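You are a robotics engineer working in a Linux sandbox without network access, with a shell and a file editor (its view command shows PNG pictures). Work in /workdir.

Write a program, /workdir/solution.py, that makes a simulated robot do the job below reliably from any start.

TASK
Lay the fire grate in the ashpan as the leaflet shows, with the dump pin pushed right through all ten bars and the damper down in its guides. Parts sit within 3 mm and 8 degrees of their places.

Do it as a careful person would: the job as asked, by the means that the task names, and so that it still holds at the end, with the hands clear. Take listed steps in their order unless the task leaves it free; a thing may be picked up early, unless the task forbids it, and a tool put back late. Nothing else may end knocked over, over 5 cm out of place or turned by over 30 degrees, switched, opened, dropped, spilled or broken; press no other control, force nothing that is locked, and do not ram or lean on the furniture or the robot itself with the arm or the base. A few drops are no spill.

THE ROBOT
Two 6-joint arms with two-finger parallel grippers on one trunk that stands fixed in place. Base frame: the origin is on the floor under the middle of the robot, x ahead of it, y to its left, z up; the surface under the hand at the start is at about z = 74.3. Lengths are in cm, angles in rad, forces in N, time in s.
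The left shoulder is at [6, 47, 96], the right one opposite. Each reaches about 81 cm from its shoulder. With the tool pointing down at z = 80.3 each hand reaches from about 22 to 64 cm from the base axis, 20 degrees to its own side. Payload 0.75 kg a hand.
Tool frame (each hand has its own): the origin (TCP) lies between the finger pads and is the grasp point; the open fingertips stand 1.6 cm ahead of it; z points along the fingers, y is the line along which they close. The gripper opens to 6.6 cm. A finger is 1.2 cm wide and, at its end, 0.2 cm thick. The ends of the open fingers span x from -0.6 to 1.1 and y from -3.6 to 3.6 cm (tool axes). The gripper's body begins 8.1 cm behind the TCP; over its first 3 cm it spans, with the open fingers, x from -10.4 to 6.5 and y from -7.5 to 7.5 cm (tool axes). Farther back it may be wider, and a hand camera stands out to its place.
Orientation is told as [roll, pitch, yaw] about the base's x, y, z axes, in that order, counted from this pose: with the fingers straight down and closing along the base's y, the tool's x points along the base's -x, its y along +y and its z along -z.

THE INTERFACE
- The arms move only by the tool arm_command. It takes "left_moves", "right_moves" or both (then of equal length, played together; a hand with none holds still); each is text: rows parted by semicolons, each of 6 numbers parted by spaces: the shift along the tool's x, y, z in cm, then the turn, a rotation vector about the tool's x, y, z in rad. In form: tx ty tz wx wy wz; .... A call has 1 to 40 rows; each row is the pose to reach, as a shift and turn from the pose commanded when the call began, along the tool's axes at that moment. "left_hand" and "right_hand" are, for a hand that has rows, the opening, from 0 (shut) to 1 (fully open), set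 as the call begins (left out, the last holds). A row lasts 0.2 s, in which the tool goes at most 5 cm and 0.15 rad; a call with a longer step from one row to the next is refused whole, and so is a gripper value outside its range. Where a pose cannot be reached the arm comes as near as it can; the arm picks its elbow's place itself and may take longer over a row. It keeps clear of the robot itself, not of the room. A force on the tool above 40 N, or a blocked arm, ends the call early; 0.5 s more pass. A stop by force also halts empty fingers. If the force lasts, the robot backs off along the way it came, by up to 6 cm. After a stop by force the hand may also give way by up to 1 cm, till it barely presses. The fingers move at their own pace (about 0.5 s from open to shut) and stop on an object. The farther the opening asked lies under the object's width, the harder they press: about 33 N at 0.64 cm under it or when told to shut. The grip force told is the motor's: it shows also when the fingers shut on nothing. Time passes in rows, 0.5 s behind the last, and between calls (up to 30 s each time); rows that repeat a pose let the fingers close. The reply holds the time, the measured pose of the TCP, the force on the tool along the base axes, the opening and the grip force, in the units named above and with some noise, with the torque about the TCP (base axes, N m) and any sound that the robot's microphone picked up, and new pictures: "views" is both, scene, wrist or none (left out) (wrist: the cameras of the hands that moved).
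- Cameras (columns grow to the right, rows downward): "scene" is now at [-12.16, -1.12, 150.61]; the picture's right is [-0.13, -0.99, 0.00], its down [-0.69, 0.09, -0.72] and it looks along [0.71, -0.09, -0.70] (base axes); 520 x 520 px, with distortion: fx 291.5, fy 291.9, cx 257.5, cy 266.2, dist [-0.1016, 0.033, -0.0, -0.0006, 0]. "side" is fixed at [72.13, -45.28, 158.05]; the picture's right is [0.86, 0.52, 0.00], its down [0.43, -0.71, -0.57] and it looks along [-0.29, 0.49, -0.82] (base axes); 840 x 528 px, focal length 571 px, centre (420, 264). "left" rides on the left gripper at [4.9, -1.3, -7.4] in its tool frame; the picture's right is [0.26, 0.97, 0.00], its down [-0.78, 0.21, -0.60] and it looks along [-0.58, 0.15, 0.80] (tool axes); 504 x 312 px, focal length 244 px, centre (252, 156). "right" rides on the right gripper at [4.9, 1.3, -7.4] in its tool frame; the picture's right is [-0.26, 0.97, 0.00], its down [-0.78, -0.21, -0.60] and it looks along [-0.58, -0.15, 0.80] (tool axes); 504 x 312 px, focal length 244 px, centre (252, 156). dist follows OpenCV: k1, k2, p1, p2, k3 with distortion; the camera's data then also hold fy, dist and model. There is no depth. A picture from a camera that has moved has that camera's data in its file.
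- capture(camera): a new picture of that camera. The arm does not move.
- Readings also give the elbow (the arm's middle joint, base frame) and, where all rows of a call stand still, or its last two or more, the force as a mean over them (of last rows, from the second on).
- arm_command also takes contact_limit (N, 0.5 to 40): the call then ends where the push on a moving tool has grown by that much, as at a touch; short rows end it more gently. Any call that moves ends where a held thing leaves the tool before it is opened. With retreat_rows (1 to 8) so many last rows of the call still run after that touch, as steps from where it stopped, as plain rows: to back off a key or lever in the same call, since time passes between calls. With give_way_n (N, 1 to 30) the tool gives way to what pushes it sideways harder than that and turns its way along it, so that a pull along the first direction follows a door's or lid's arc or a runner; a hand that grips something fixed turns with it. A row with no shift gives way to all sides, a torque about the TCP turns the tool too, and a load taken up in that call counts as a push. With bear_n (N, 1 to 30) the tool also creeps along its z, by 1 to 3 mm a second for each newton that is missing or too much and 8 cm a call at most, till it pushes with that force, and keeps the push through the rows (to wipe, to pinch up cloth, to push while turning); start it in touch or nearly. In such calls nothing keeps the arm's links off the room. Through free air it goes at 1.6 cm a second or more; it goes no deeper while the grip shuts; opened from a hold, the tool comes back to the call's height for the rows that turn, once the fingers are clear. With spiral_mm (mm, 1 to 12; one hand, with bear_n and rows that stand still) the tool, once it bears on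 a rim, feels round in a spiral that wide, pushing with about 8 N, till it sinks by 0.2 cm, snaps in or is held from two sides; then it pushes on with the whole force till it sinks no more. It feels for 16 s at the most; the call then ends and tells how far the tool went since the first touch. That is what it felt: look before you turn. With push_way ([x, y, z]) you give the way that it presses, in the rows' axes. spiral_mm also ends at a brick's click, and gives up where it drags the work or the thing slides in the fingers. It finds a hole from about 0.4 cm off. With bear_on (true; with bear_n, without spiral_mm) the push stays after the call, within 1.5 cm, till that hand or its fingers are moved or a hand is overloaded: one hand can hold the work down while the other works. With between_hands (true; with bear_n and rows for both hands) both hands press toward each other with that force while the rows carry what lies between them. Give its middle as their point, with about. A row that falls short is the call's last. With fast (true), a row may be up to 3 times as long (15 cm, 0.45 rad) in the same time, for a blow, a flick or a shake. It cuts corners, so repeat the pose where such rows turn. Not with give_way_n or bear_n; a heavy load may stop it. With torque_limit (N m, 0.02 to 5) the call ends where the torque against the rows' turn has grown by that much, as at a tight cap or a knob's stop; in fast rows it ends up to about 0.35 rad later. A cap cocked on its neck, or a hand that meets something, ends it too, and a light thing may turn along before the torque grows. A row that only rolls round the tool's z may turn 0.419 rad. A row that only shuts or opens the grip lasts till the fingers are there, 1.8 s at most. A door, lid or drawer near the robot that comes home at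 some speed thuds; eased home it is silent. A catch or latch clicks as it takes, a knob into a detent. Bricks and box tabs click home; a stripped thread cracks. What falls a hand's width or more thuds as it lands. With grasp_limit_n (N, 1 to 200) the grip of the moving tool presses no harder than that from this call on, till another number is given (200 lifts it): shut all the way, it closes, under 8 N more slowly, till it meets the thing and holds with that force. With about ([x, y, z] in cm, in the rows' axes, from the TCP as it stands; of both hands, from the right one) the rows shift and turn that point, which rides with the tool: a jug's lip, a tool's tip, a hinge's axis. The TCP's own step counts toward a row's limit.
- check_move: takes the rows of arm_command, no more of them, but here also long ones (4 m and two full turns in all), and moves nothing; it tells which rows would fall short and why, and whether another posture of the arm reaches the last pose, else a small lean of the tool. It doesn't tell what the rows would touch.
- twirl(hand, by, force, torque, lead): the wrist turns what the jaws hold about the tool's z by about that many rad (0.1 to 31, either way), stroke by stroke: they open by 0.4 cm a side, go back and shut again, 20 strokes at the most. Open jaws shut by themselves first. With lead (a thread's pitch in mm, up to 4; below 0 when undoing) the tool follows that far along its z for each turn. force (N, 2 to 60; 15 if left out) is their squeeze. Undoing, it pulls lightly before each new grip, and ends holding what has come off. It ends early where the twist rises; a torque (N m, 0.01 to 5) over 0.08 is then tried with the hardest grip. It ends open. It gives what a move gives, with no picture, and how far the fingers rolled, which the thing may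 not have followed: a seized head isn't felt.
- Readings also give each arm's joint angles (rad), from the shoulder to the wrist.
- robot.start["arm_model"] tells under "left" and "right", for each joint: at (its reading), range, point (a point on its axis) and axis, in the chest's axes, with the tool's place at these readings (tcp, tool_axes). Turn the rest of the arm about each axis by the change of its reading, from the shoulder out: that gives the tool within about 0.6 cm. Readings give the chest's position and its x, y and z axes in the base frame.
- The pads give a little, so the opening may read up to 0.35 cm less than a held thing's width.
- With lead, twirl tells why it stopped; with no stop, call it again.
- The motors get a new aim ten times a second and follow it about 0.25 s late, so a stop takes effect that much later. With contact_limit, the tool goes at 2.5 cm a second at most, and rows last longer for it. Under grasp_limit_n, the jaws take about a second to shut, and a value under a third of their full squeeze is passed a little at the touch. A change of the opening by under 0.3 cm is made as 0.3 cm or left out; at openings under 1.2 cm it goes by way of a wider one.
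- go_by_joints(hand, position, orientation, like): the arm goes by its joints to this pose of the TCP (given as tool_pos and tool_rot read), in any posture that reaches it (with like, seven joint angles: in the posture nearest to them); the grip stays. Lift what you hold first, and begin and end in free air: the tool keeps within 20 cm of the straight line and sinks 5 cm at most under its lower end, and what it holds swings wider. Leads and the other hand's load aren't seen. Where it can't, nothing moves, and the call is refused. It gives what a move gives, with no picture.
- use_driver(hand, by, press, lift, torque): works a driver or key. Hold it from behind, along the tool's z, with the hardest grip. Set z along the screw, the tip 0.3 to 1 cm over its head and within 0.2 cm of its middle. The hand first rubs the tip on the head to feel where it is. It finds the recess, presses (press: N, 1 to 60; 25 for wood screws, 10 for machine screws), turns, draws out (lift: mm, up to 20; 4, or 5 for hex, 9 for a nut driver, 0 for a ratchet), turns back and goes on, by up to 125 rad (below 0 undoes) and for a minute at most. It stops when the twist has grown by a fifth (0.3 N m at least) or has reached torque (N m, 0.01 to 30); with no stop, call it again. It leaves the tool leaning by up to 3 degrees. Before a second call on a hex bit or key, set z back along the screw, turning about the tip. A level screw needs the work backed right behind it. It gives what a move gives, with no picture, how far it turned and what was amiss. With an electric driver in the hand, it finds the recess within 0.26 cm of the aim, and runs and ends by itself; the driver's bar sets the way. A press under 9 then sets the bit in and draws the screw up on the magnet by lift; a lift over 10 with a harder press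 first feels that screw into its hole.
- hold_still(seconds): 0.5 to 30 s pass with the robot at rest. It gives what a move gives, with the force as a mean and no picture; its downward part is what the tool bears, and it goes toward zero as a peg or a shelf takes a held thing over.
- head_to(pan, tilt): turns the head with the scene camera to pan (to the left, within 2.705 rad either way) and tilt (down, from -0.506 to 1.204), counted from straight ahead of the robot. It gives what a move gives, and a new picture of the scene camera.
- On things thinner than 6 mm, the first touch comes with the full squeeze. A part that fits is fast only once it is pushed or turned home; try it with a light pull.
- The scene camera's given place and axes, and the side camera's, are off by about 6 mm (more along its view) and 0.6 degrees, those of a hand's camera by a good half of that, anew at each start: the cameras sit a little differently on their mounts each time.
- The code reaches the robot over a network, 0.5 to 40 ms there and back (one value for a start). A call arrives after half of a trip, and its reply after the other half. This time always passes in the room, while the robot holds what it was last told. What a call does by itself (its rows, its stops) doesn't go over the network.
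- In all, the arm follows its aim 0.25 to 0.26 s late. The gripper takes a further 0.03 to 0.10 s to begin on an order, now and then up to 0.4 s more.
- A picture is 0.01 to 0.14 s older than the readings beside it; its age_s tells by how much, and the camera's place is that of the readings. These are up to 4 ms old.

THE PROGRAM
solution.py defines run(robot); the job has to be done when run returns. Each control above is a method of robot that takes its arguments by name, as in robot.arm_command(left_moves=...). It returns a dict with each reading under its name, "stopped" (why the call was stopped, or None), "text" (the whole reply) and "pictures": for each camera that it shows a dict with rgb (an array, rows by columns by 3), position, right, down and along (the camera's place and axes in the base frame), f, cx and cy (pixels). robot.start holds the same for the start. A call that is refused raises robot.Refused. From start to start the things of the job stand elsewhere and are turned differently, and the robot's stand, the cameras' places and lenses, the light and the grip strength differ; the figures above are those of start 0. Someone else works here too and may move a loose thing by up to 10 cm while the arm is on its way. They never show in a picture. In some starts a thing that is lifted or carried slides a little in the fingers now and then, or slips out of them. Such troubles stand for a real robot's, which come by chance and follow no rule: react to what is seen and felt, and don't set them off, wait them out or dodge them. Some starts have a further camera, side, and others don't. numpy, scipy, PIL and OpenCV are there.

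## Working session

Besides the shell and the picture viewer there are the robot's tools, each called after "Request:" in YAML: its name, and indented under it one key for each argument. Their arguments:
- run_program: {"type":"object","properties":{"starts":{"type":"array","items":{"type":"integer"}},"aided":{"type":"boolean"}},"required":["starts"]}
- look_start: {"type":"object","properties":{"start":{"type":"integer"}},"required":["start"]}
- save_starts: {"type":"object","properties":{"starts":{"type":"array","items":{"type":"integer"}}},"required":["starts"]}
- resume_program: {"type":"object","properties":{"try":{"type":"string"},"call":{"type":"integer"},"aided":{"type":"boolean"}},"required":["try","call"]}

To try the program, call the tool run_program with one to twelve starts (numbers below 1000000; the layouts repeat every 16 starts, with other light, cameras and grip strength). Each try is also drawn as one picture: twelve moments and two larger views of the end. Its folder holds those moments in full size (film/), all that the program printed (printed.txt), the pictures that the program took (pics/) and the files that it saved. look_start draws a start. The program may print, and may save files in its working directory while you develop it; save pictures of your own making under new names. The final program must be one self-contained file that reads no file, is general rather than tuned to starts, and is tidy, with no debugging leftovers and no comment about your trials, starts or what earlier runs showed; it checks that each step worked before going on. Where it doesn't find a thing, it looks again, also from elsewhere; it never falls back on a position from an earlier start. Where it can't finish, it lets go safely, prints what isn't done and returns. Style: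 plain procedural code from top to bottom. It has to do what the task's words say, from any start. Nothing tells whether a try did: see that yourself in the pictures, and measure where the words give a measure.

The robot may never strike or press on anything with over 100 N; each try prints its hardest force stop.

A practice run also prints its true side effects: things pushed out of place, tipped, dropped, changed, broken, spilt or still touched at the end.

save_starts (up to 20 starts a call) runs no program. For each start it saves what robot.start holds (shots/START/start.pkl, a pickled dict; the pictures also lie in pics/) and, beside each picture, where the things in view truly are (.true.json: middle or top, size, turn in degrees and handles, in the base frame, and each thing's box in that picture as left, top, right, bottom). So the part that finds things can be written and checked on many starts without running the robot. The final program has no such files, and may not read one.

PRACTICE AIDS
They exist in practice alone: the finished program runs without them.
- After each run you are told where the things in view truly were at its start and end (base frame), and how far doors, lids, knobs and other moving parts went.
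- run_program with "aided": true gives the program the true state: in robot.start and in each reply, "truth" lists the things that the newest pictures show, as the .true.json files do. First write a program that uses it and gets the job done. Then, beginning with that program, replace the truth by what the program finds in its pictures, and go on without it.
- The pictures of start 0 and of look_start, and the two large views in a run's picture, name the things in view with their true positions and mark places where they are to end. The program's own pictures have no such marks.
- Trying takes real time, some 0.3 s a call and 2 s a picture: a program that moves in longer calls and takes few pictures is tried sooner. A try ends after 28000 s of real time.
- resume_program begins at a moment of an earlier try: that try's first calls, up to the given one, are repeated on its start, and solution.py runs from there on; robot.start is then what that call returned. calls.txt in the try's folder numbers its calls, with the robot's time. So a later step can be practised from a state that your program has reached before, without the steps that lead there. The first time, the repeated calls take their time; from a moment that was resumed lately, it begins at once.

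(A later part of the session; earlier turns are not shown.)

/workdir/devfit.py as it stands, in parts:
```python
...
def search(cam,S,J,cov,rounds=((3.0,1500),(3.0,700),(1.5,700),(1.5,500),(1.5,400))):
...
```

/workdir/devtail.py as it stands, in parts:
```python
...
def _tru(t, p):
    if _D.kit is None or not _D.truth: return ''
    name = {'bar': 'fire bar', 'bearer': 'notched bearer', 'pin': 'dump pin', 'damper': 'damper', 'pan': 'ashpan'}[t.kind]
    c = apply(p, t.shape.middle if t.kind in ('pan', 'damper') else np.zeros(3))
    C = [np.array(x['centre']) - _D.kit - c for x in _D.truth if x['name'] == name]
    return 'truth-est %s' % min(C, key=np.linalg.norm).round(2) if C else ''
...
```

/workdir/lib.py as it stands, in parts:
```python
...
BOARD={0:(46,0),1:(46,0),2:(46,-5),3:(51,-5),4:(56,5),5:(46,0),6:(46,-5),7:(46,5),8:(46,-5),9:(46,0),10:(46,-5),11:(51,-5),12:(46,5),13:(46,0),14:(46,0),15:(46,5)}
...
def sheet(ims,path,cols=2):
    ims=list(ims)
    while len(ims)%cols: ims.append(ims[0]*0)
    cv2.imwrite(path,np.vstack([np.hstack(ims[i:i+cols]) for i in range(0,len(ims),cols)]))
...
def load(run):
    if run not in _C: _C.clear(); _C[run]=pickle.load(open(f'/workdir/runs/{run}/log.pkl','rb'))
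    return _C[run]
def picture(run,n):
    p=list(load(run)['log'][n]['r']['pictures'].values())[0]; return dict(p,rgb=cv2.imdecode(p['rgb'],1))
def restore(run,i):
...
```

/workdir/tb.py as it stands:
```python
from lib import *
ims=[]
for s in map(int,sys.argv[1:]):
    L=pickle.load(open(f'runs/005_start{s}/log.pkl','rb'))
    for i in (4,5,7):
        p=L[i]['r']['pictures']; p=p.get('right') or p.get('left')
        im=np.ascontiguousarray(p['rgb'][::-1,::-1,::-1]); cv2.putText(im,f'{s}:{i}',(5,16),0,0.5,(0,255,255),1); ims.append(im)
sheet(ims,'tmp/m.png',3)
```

View /workdir/tmp/m.png

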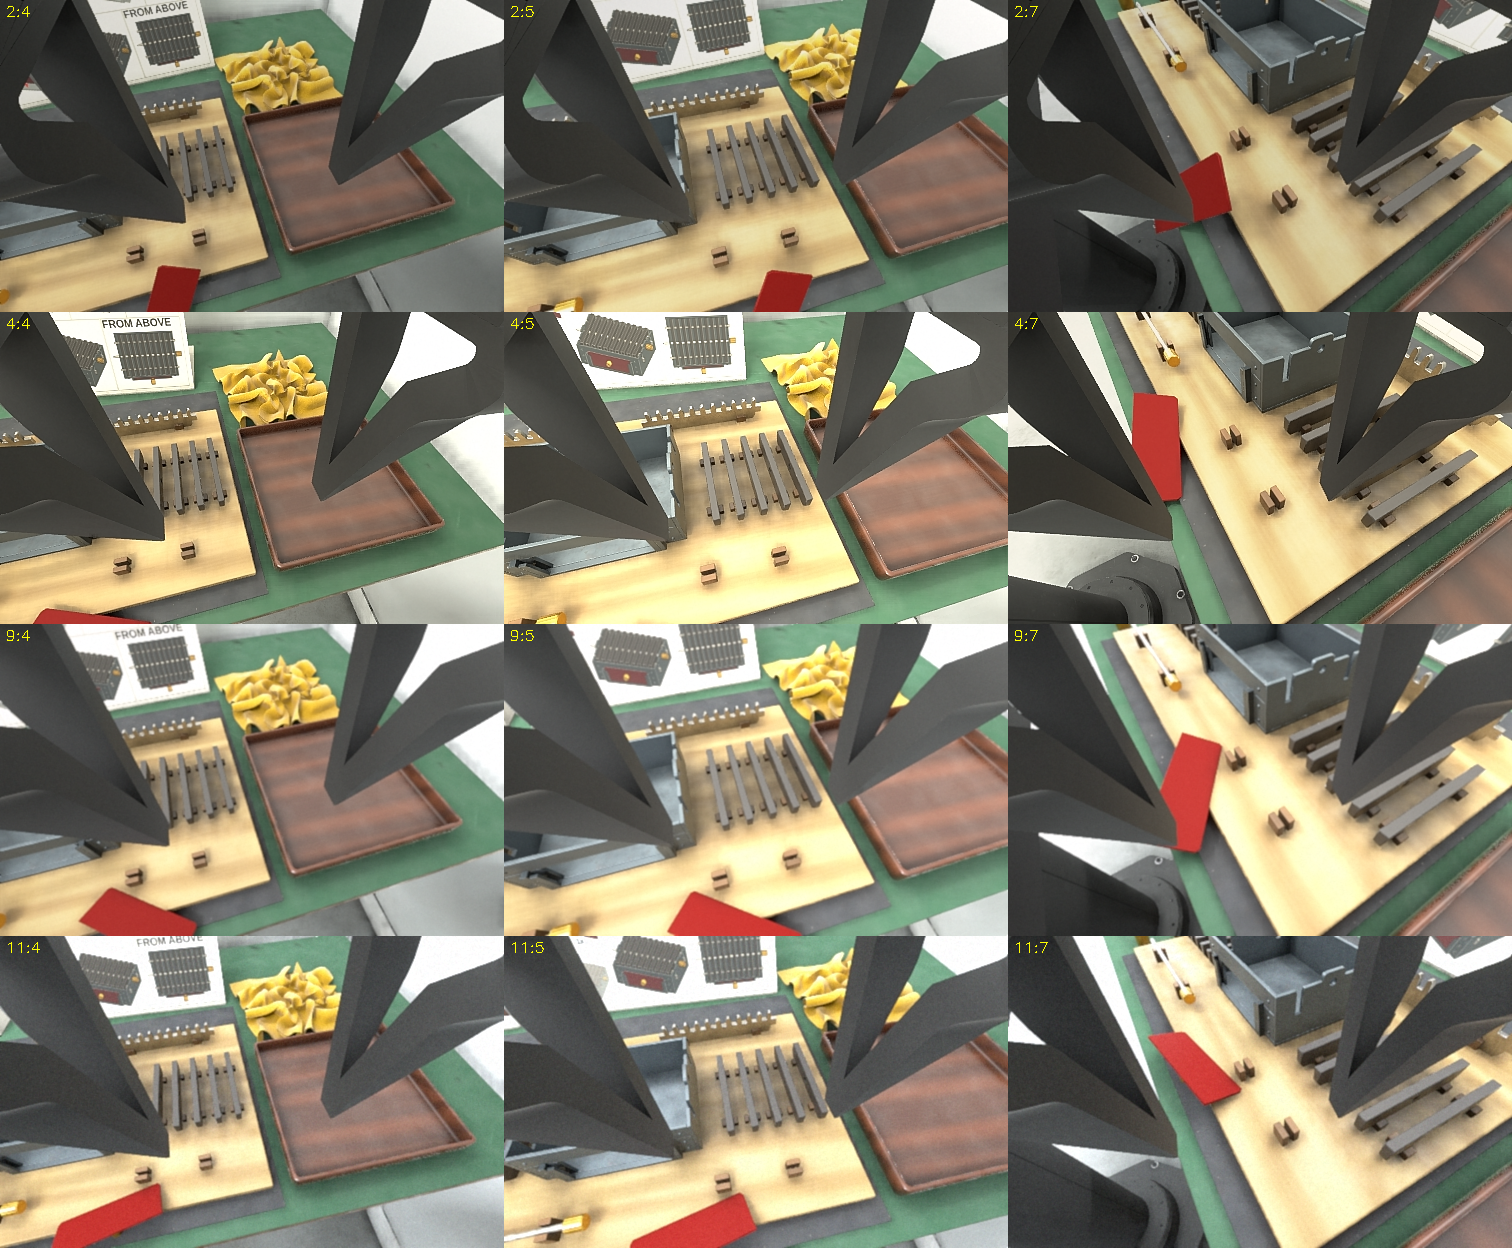

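```bash
cd /workdir && python tb.py 0 3 6 7 8
```

```text
(no output)
```

View /workdir/tmp/m.png

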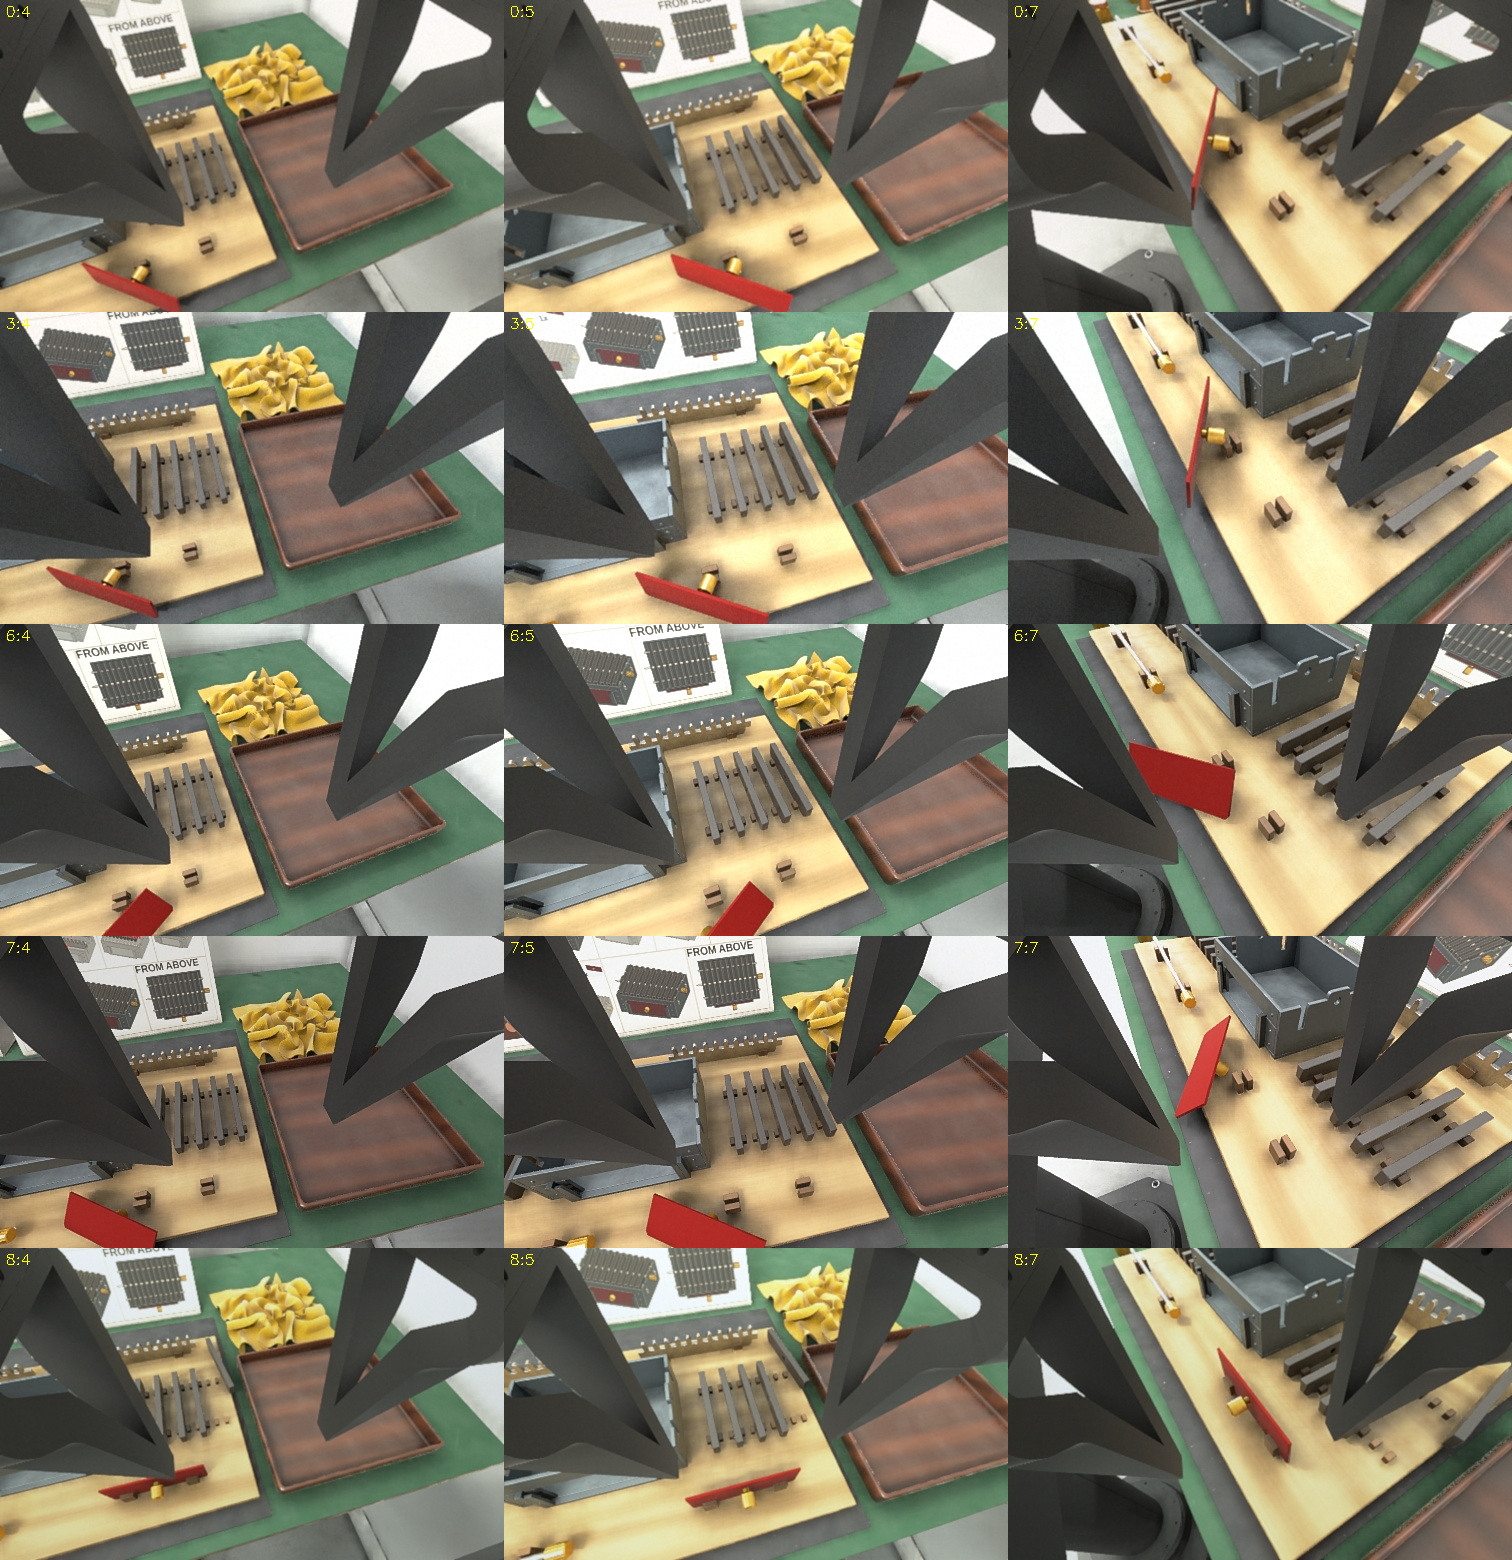

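```bash
cd /workdir && grep -h EVENT runs/*/trace.txt | sed 's/^[0-9]* //' | cut -c1-220 | sort | uniq -c | sort -rn | head -20; python - <<'E'
import glob,re,numpy as np
for f in sorted(glob.glob('runs/*/trace.txt')):
    L=open(f).read().split('\n')
    for i,l in enumerate(L):
        m=re.search(r'held (\S+ \d+) at .* change \[(.*?)\]',l)
        if m:
            v=np.array(m.group(2).split(),float)
            if np.linalg.norm(v[:3])>0.3 or np.abs(v[3:]).max()>0.08: print(f[5:16],l.split()[0],m.group(1),v,L[i-1].split()[2][-30:])
E
grep -n -B12 -A6 "left the tool" runs/01[234]_start13/trace.txt | cut -c1-230 | head -60
```

```text
      1 EVENT arm_command stopped in row 9 (right hand): the held thing left the tool; the commanded pose is now the measured one None
      1 EVENT arm_command stopped in row 4 (right hand): the held thing left the tool; the commanded pose is now the measured one None
012_start10 83 bearer 2 [ 0.096  0.005  0.336  0.    -0.067  0.001] lift/holding/spot
012_start13 35 bearer 1 [ 0.022  0.006  0.389  0.005 -0.124  0.003] lift/holding/spot
012_start13 64 bearer 2 [ 0.089 -0.01   0.58   0.004 -0.118 -0.001] lift/holding/spot
013_start10 36 bearer 1 [-0.08  -0.015  0.243  0.002 -0.116 -0.005] lift/holding/spot
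013_start10 61 bearer 2 [ 0.007  0.007  0.432 -0.002 -0.096  0.001] lift/holding/spot
013_start13 35 bearer 1 [ 0.021  0.016  0.39   0.002 -0.058  0.004] lift/holding/spot
013_start13 60 bearer 2 [ 0.133  0.003  0.433  0.001 -0.063  0.001] lift/holding/spot
014_start10 35 bearer 1 [-0.053 -0.015  0.285  0.003 -0.088 -0.004] lift/holding/spot
014_start10 66 bearer 2 [ 0.152 -0.002  0.51  -0.004 -0.109  0.005] lift/holding/spot
014_start10 220 bar 8 [-0.301 -0.006  0.109 -0.019  0.053 -0.006] lift/holding/spot
014_start13 35 bearer 1 [ 0.226 -0.007  0.507  0.007 -0.042  0.003] lift/holding/spot
014_start13 59 bearer 2 [ 0.213  0.012  0.437 -0.014 -0.041  0.008] lift/holding/spot
014_start13 283 bar 10 [ 0.254 -0.01  -0.291 -0.002 -0.015  0.001] lower_in/holding/spot
runs/013_start13/trace.txt-128-97 r lower_in/let_go/glide 5 tip [-1.82 -0.85  9.06] miss [-0.15  0.04  0.01] [ 0 -4  5  9 -3 -2] o 1.64 t 176.2 
runs/013_start13/trace.txt-129-99 l do_part/lower_in/spot LOOK 98 #51  [ 0. -0.  0.] 0:89/224 1:83/92 2:58/72 3:83/73 13:86/23
runs/013_start13/trace.txt-130-99 r do_part/lower_in/spot LOOK 99 #52  [ 0.02 -0.01  0.01] 0:86/223 1:49/102 2:70/170 3:68/47 4:96/60 5:97/46 6:100/31
runs/013_start13/trace.txt-131-99 MARK bar 3 True cpu 21
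runs/013_start13/trace.txt-132-100 r grasp/travel/go_to 12 tip [  1.49 -15.84   4.49] miss [ 0.02  0.11 -0.14] [  2  11 -16  -1  11   8] o 2.32 t 182.5 
runs/013_start13/trace.txt-133-101 r do_part/grasp/spot LOOK 101 #53  [ 0.    0.02 -0.04] 0:86/53 4:94/75 5:96/59 6:96/61 7:57/76
runs/013_start13/trace.txt-134-102 r do_part/grasp/glide 4 tip [  1.24 -15.53   2.97] miss [-0.   -0.19 -0.17] [-2  1  5 -2 -3 -4] o 2.32 t 184.5 
runs/013_start13/trace.txt-135-103 r do_part/grasp/settle 1 tip [  1.22 -15.8    2.46] miss [0.05 0.09 0.31] [-1 -5 -1  4  1 -5] o 2.32 t 185.6 
runs/013_start13/trace.txt-136-104 r do_part/grasp/spot LOOK 104 #54  [ 0.01  0.01 -0.01] 0:86/23 4:95/47 5:98/63 6:100/70 7:100/70
runs/013_start13/trace.txt-137-105 r do_part/grasp/glide 3 tip [  1.06 -15.62   1.61] miss [-0.08 -0.1  -0.2 ] [  0  -4  14  -2 -12  -3] o 2.32 t 187.4 
runs/013_start13/trace.txt-138-106 r do_part/grasp/settle 1 tip [  0.94 -15.71   1.35] miss [0.03 0.01 0.07] [ 0 -1 -1  0  1 -3] o 2.32 t 188.6 
runs/013_start13/trace.txt-139-107 r do_part/grasp open 0 -> 0.8 force 29.2
runs/013_start13/trace.txt:140:108 EVENT arm_command stopped in row 9 (right hand): the held thing left the tool; the commanded pose is now the measured one None
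runs/013_start13/trace.txt-141-108 r do_part/lift/glide 7 tip [  1.05 -15.87   5.13] miss [-0.12  0.15  0.21] [ 3 -6  5  1 -2  6] o 0.0 t 192.9 ('STOP', [])
runs/013_start13/trace.txt-142-108 MARK bar 4 lifted cpu 24
runs/013_start13/trace.txt-143-108 MARK bar 4 False cpu 24
runs/013_start13/trace.txt-144-108 MARK end cpu 24
```

```bash
cd /workdir && python - <<'E'
import glob,pickle,collections
C=collections.Counter()
for f in sorted(glob.glob('runs/*/log.pkl')):
    D=pickle.load(open(f,'rb')); L=D['log'] if isinstance(D,dict) else D
    for i,e in enumerate(L):
        if e and e.get('r') and e['r'].get('stopped'):
            print(f[5:16],i,e['r']['stopped'][:200])
        if e and e.get('r'):
            for k in e['r']:
                C[k[:60]]+=1
print([k for k in C if C[k]<200])
E
tail -30 runs/014_start10/trace.txt | cut -c1-250
```

```text
009_start13 120 stopped in row 3 (right hand): the held thing left the tool; the commanded pose is now the measured one
011_start10 207 stopped in row 4 (left hand): the force on the tool passed its limit at 40 N (the readings are from after the stop); the commanded pose is now the measured one
011_start13 41 stopped in row 3 (right hand): the force on the tool passed its limit at 40 N (the readings are from after the stop); the commanded pose is now the measured one
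013_start13 108 stopped in row 9 (right hand): the held thing left the tool; the commanded pose is now the measured one
016_start13 434 stopped in row 4 (right hand): the held thing left the tool; the commanded pose is now the measured one
['right hand out of reach, approached as far as the arm can', 'left hand out of reach, approached as far as the arm can', 'arm_model', 'stopped in row 3 (right hand)', 'stops so far', 'stopped in row 4 (left hand)', 'stopped in row 9 (right hand)', 'stopped in row 4 (right hand)']
234 l lower_in/holding/spot LOOK 234 #107  [-0.   -0.   -0.02] 0:94/156 1:92/25 2:74/152 !3:45/48 4:60/66 5:100/47 6:100/46 7:93/44 8:71/76 9:100/46 10:100/29
234       held bar 8 at [ 0.018  1.031  7.997 -0.126  0.013 -0.003] change [-0.011  0.    -0.02   0.002 -0.001 -0.   ] truth-est [-0.02 -0.03  0.  ]
235 l lower_in/steer/glide 1 tip [-0.96  0.84  7.84] miss [ 0.07  0.03 -0.03] [-1  4 -6  0  5  1] o 0.82 t 373.9 
237 r lower_in/holding/spot LOOK 236 #108  [-0. -0.  0.] 0:90/194 1:88/26 2:77/22 3:94/34 4:98/53 5:96/56 6:96/63 7:95/73 8:94/69
237       held bar 8 at [-0.082  0.799  7.699 -0.129 -0.001 -0.002] change [-0.003  0.001  0.     0.    -0.    -0.   ] truth-est [0.08 0.   0.  ]
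237 l lower_in/holding/spot LOOK 237 #109  [0.02 0.01 0.02] 0:91/155 1:95/23 2:74/174 3:100/20 4:60/64 5:100/46 6:100/45 7:97/44 8:63/72 9:100/42 10:100/26
237       held bar 8 at [-0.064  0.805  7.708 -0.13  -0.003 -0.003] change [ 0.011 -0.001  0.009  0.002 -0.001  0.   ] truth-est [ 0.06 -0.   -0.01]
238 l lower_in/steer/glide 3 tip [-0.76  0.7   7.28] miss [-0.14  0.18 -0.81] [  0   5  14   1 -11  -5] o 0.82 t 376.0 
240 r lower_in/holding/spot LOOK 239 #110  [-0.  0. -0.] 0:90/185 1:92/28 2:86/22 3:100/48 4:98/53 5:98/56 6:96/63 7:95/73 8:93/45
240       held bar 8 at [ 0.095  0.662  7.127 -0.135 -0.002  0.005] change [ 0.011 -0.001 -0.007 -0.001  0.006  0.   ] truth-est [ 0.    0.04 -0.03]
240 l lower_in/holding/spot LOOK 240 #111  [-0.02  0.01 -0.  ] 0:90/140 1:95/21 2:71/202 3:100/20 4:64/64 5:100/46 6:100/46 7:91/46 8:78/73 9:100/34 10:100/21
240       held bar 8 at [ 0.081  0.671  7.117 -0.137  0.001  0.004] change [ 0.001 -0.001  0.006  0.002  0.003 -0.   ] truth-est [ 0.02  0.03 -0.02]
241 l do_part/lower_in/glide 4 tip [-0.85  0.83  8.33] miss [ 0.07 -0.12  0.79] [  0 -14   3   1  -3  -3] o 0.82 t 378.5 
243 r lower_in/holding/spot LOOK 242 #112  [-0.  0. -0.] 0:90/192 1:100/23 2:79/24 3:97/36 4:96/53 5:96/56 6:96/63 7:97/73 8:90/70
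243       held bar 8 at [-0.02   0.796  8.149 -0.126  0.015  0.008] change [ 0.025  0.001  0.005 -0.001  0.007 -0.   ] truth-est [ 0.02  0.   -0.05]
243 l lower_in/holding/spot LOOK 243 #113  [ 0.01 -0.   -0.03] 0:93/151 1:91/24 2:75/156 3:80/40 4:56/50 5:100/60 6:100/46 7:95/45 8:67/76 9:97/46 10:100/30
243       held bar 8 at [-0.014  0.792  8.149 -0.129  0.014  0.009] change [-0.008 -0.003 -0.024  0.001 -0.001 -0.002] truth-est [ 0.01  0.01 -0.05]
244 l lower_in/steer/glide 2 tip [-0.83  0.85  7.8 ] miss [-0.03  0.03  0.01] [ 1  4 -8 -2 10  1] o 0.82 t 380.4 
246 r lower_in/holding/spot LOOK 245 #114  [-0.  0. -0.] 0:89/193 1:95/23 2:86/22 3:100/33 4:96/53 5:96/56 6:96/63 7:97/73 8:97/67
246       held bar 8 at [ 0.     0.806  7.667 -0.131 -0.    -0.003] change [ 0.001  0.001 -0.004 -0.001  0.001 -0.   ] truth-est [ 0.1  -0.01  0.03]
246 l lower_in/holding/spot LOOK 246 #115  [ 0.    0.01 -0.  ] 0:91/148 1:88/26 2:77/175 3:83/24 4:71/64 5:100/45 6:100/46 7:93/47 8:66/75 9:97/42 10:100/27
246       held bar 8 at [ 0.002  0.813  7.662 -0.132 -0.001 -0.004] change [ 0.001 -0.001  0.002  0.001 -0.001 -0.001] truth-est [ 0.1  -0.01  0.04]
247 l lower_in/steer/glide 3 tip [-0.74  0.9   7.02] miss [-0.12 -0.02 -0.56] [  1  14 -12   4   7   0] o 0.82 t 382.6 
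249 r lower_in/holding/spot LOOK 248 #116  [-0.  0.  0.] 0:90/181 1:96/28 2:90/22 3:100/50 4:96/53 5:98/57 6:98/63 7:97/72 8:97/43
249       held bar 8 at [ 0.105  0.851  6.883 -0.133 -0.007 -0.003] change [-0.003  0.     0.005 -0.001  0.002  0.   ] truth-est [0.1  0.05 0.02]
249 l lower_in/holding/spot LOOK 249 #117  [ 0.02 -0.   -0.  ] 0:89/140 2:73/213 !3:46/50 4:75/65 5:100/46 6:100/46 7:83/49 8:76/75 9:100/33 10:100/20
249       held bar 8 at [ 0.116  0.849  6.881 -0.134 -0.005 -0.004] change [ 0.009  0.001 -0.003  0.001  0.002  0.   ] truth-est [0.08 0.05 0.02]
250 l do_part/lower_in/glide 5 tip [-0.82  0.88  8.6 ] miss [0.1  0.01 0.5 ] [ -2 -18  20  -1 -16   3] o 0.82 t 385.6 
250 MARK bar 8 False cpu 54
250 MARK end cpu 54
```

```bash
cd /workdir && cat > tb.py <<'E'
from lib import *
import json
ims=[]
L=pickle.load(open(f'runs/005_start3/log.pkl','rb'))
for i,e in enumerate(L):
    if e.get('h')=='left' and e['r'].get('pictures'):
        p=e['r']['pictures']['left']
        im=np.ascontiguousarray(p['rgb'][::-1,::-1,::-1]); im=cv2.resize(im,None,fx=1.5,fy=1.5,interpolation=cv2.INTER_CUBIC); cv2.putText(im,f'{i}',(5,16),0,0.5,(0,255,255),1); ims.append(im)
sheet(ims,'tmp/m.png',2)
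for s in range(16):
    T=json.load(open(f'shots/{s}/pics/000_scene.true.json'))
    print(s,[(t['name'],np.round(np.array(t['centre'])-(*BOARD[s],75.5),1).tolist(),t['yaw'],t['tilt']) for t in T if t['name']=='damper' or (t['name']=='fire bar' and (t['yaw']!=-90 or t['tilt'])) ])
print(set(t['name'] for t in T))
E
python tb.py
```

```text
Traceback (most recent call last):
  File "/workdir/tb.py", line 12, in <module>
    print(s,[(t['name'],np.round(np.array(t['centre'])-(*BOARD[s],75.5),1).tolist(),t['yaw'],t['tilt']) for t in T if t['name']=='damper' or (t['name']=='fire bar' and (t['yaw']!=-90 or t['tilt'])) ])
                                                                                                                      ~^^^^^^^^
TypeError: string indices must be integers, not 'str'
```

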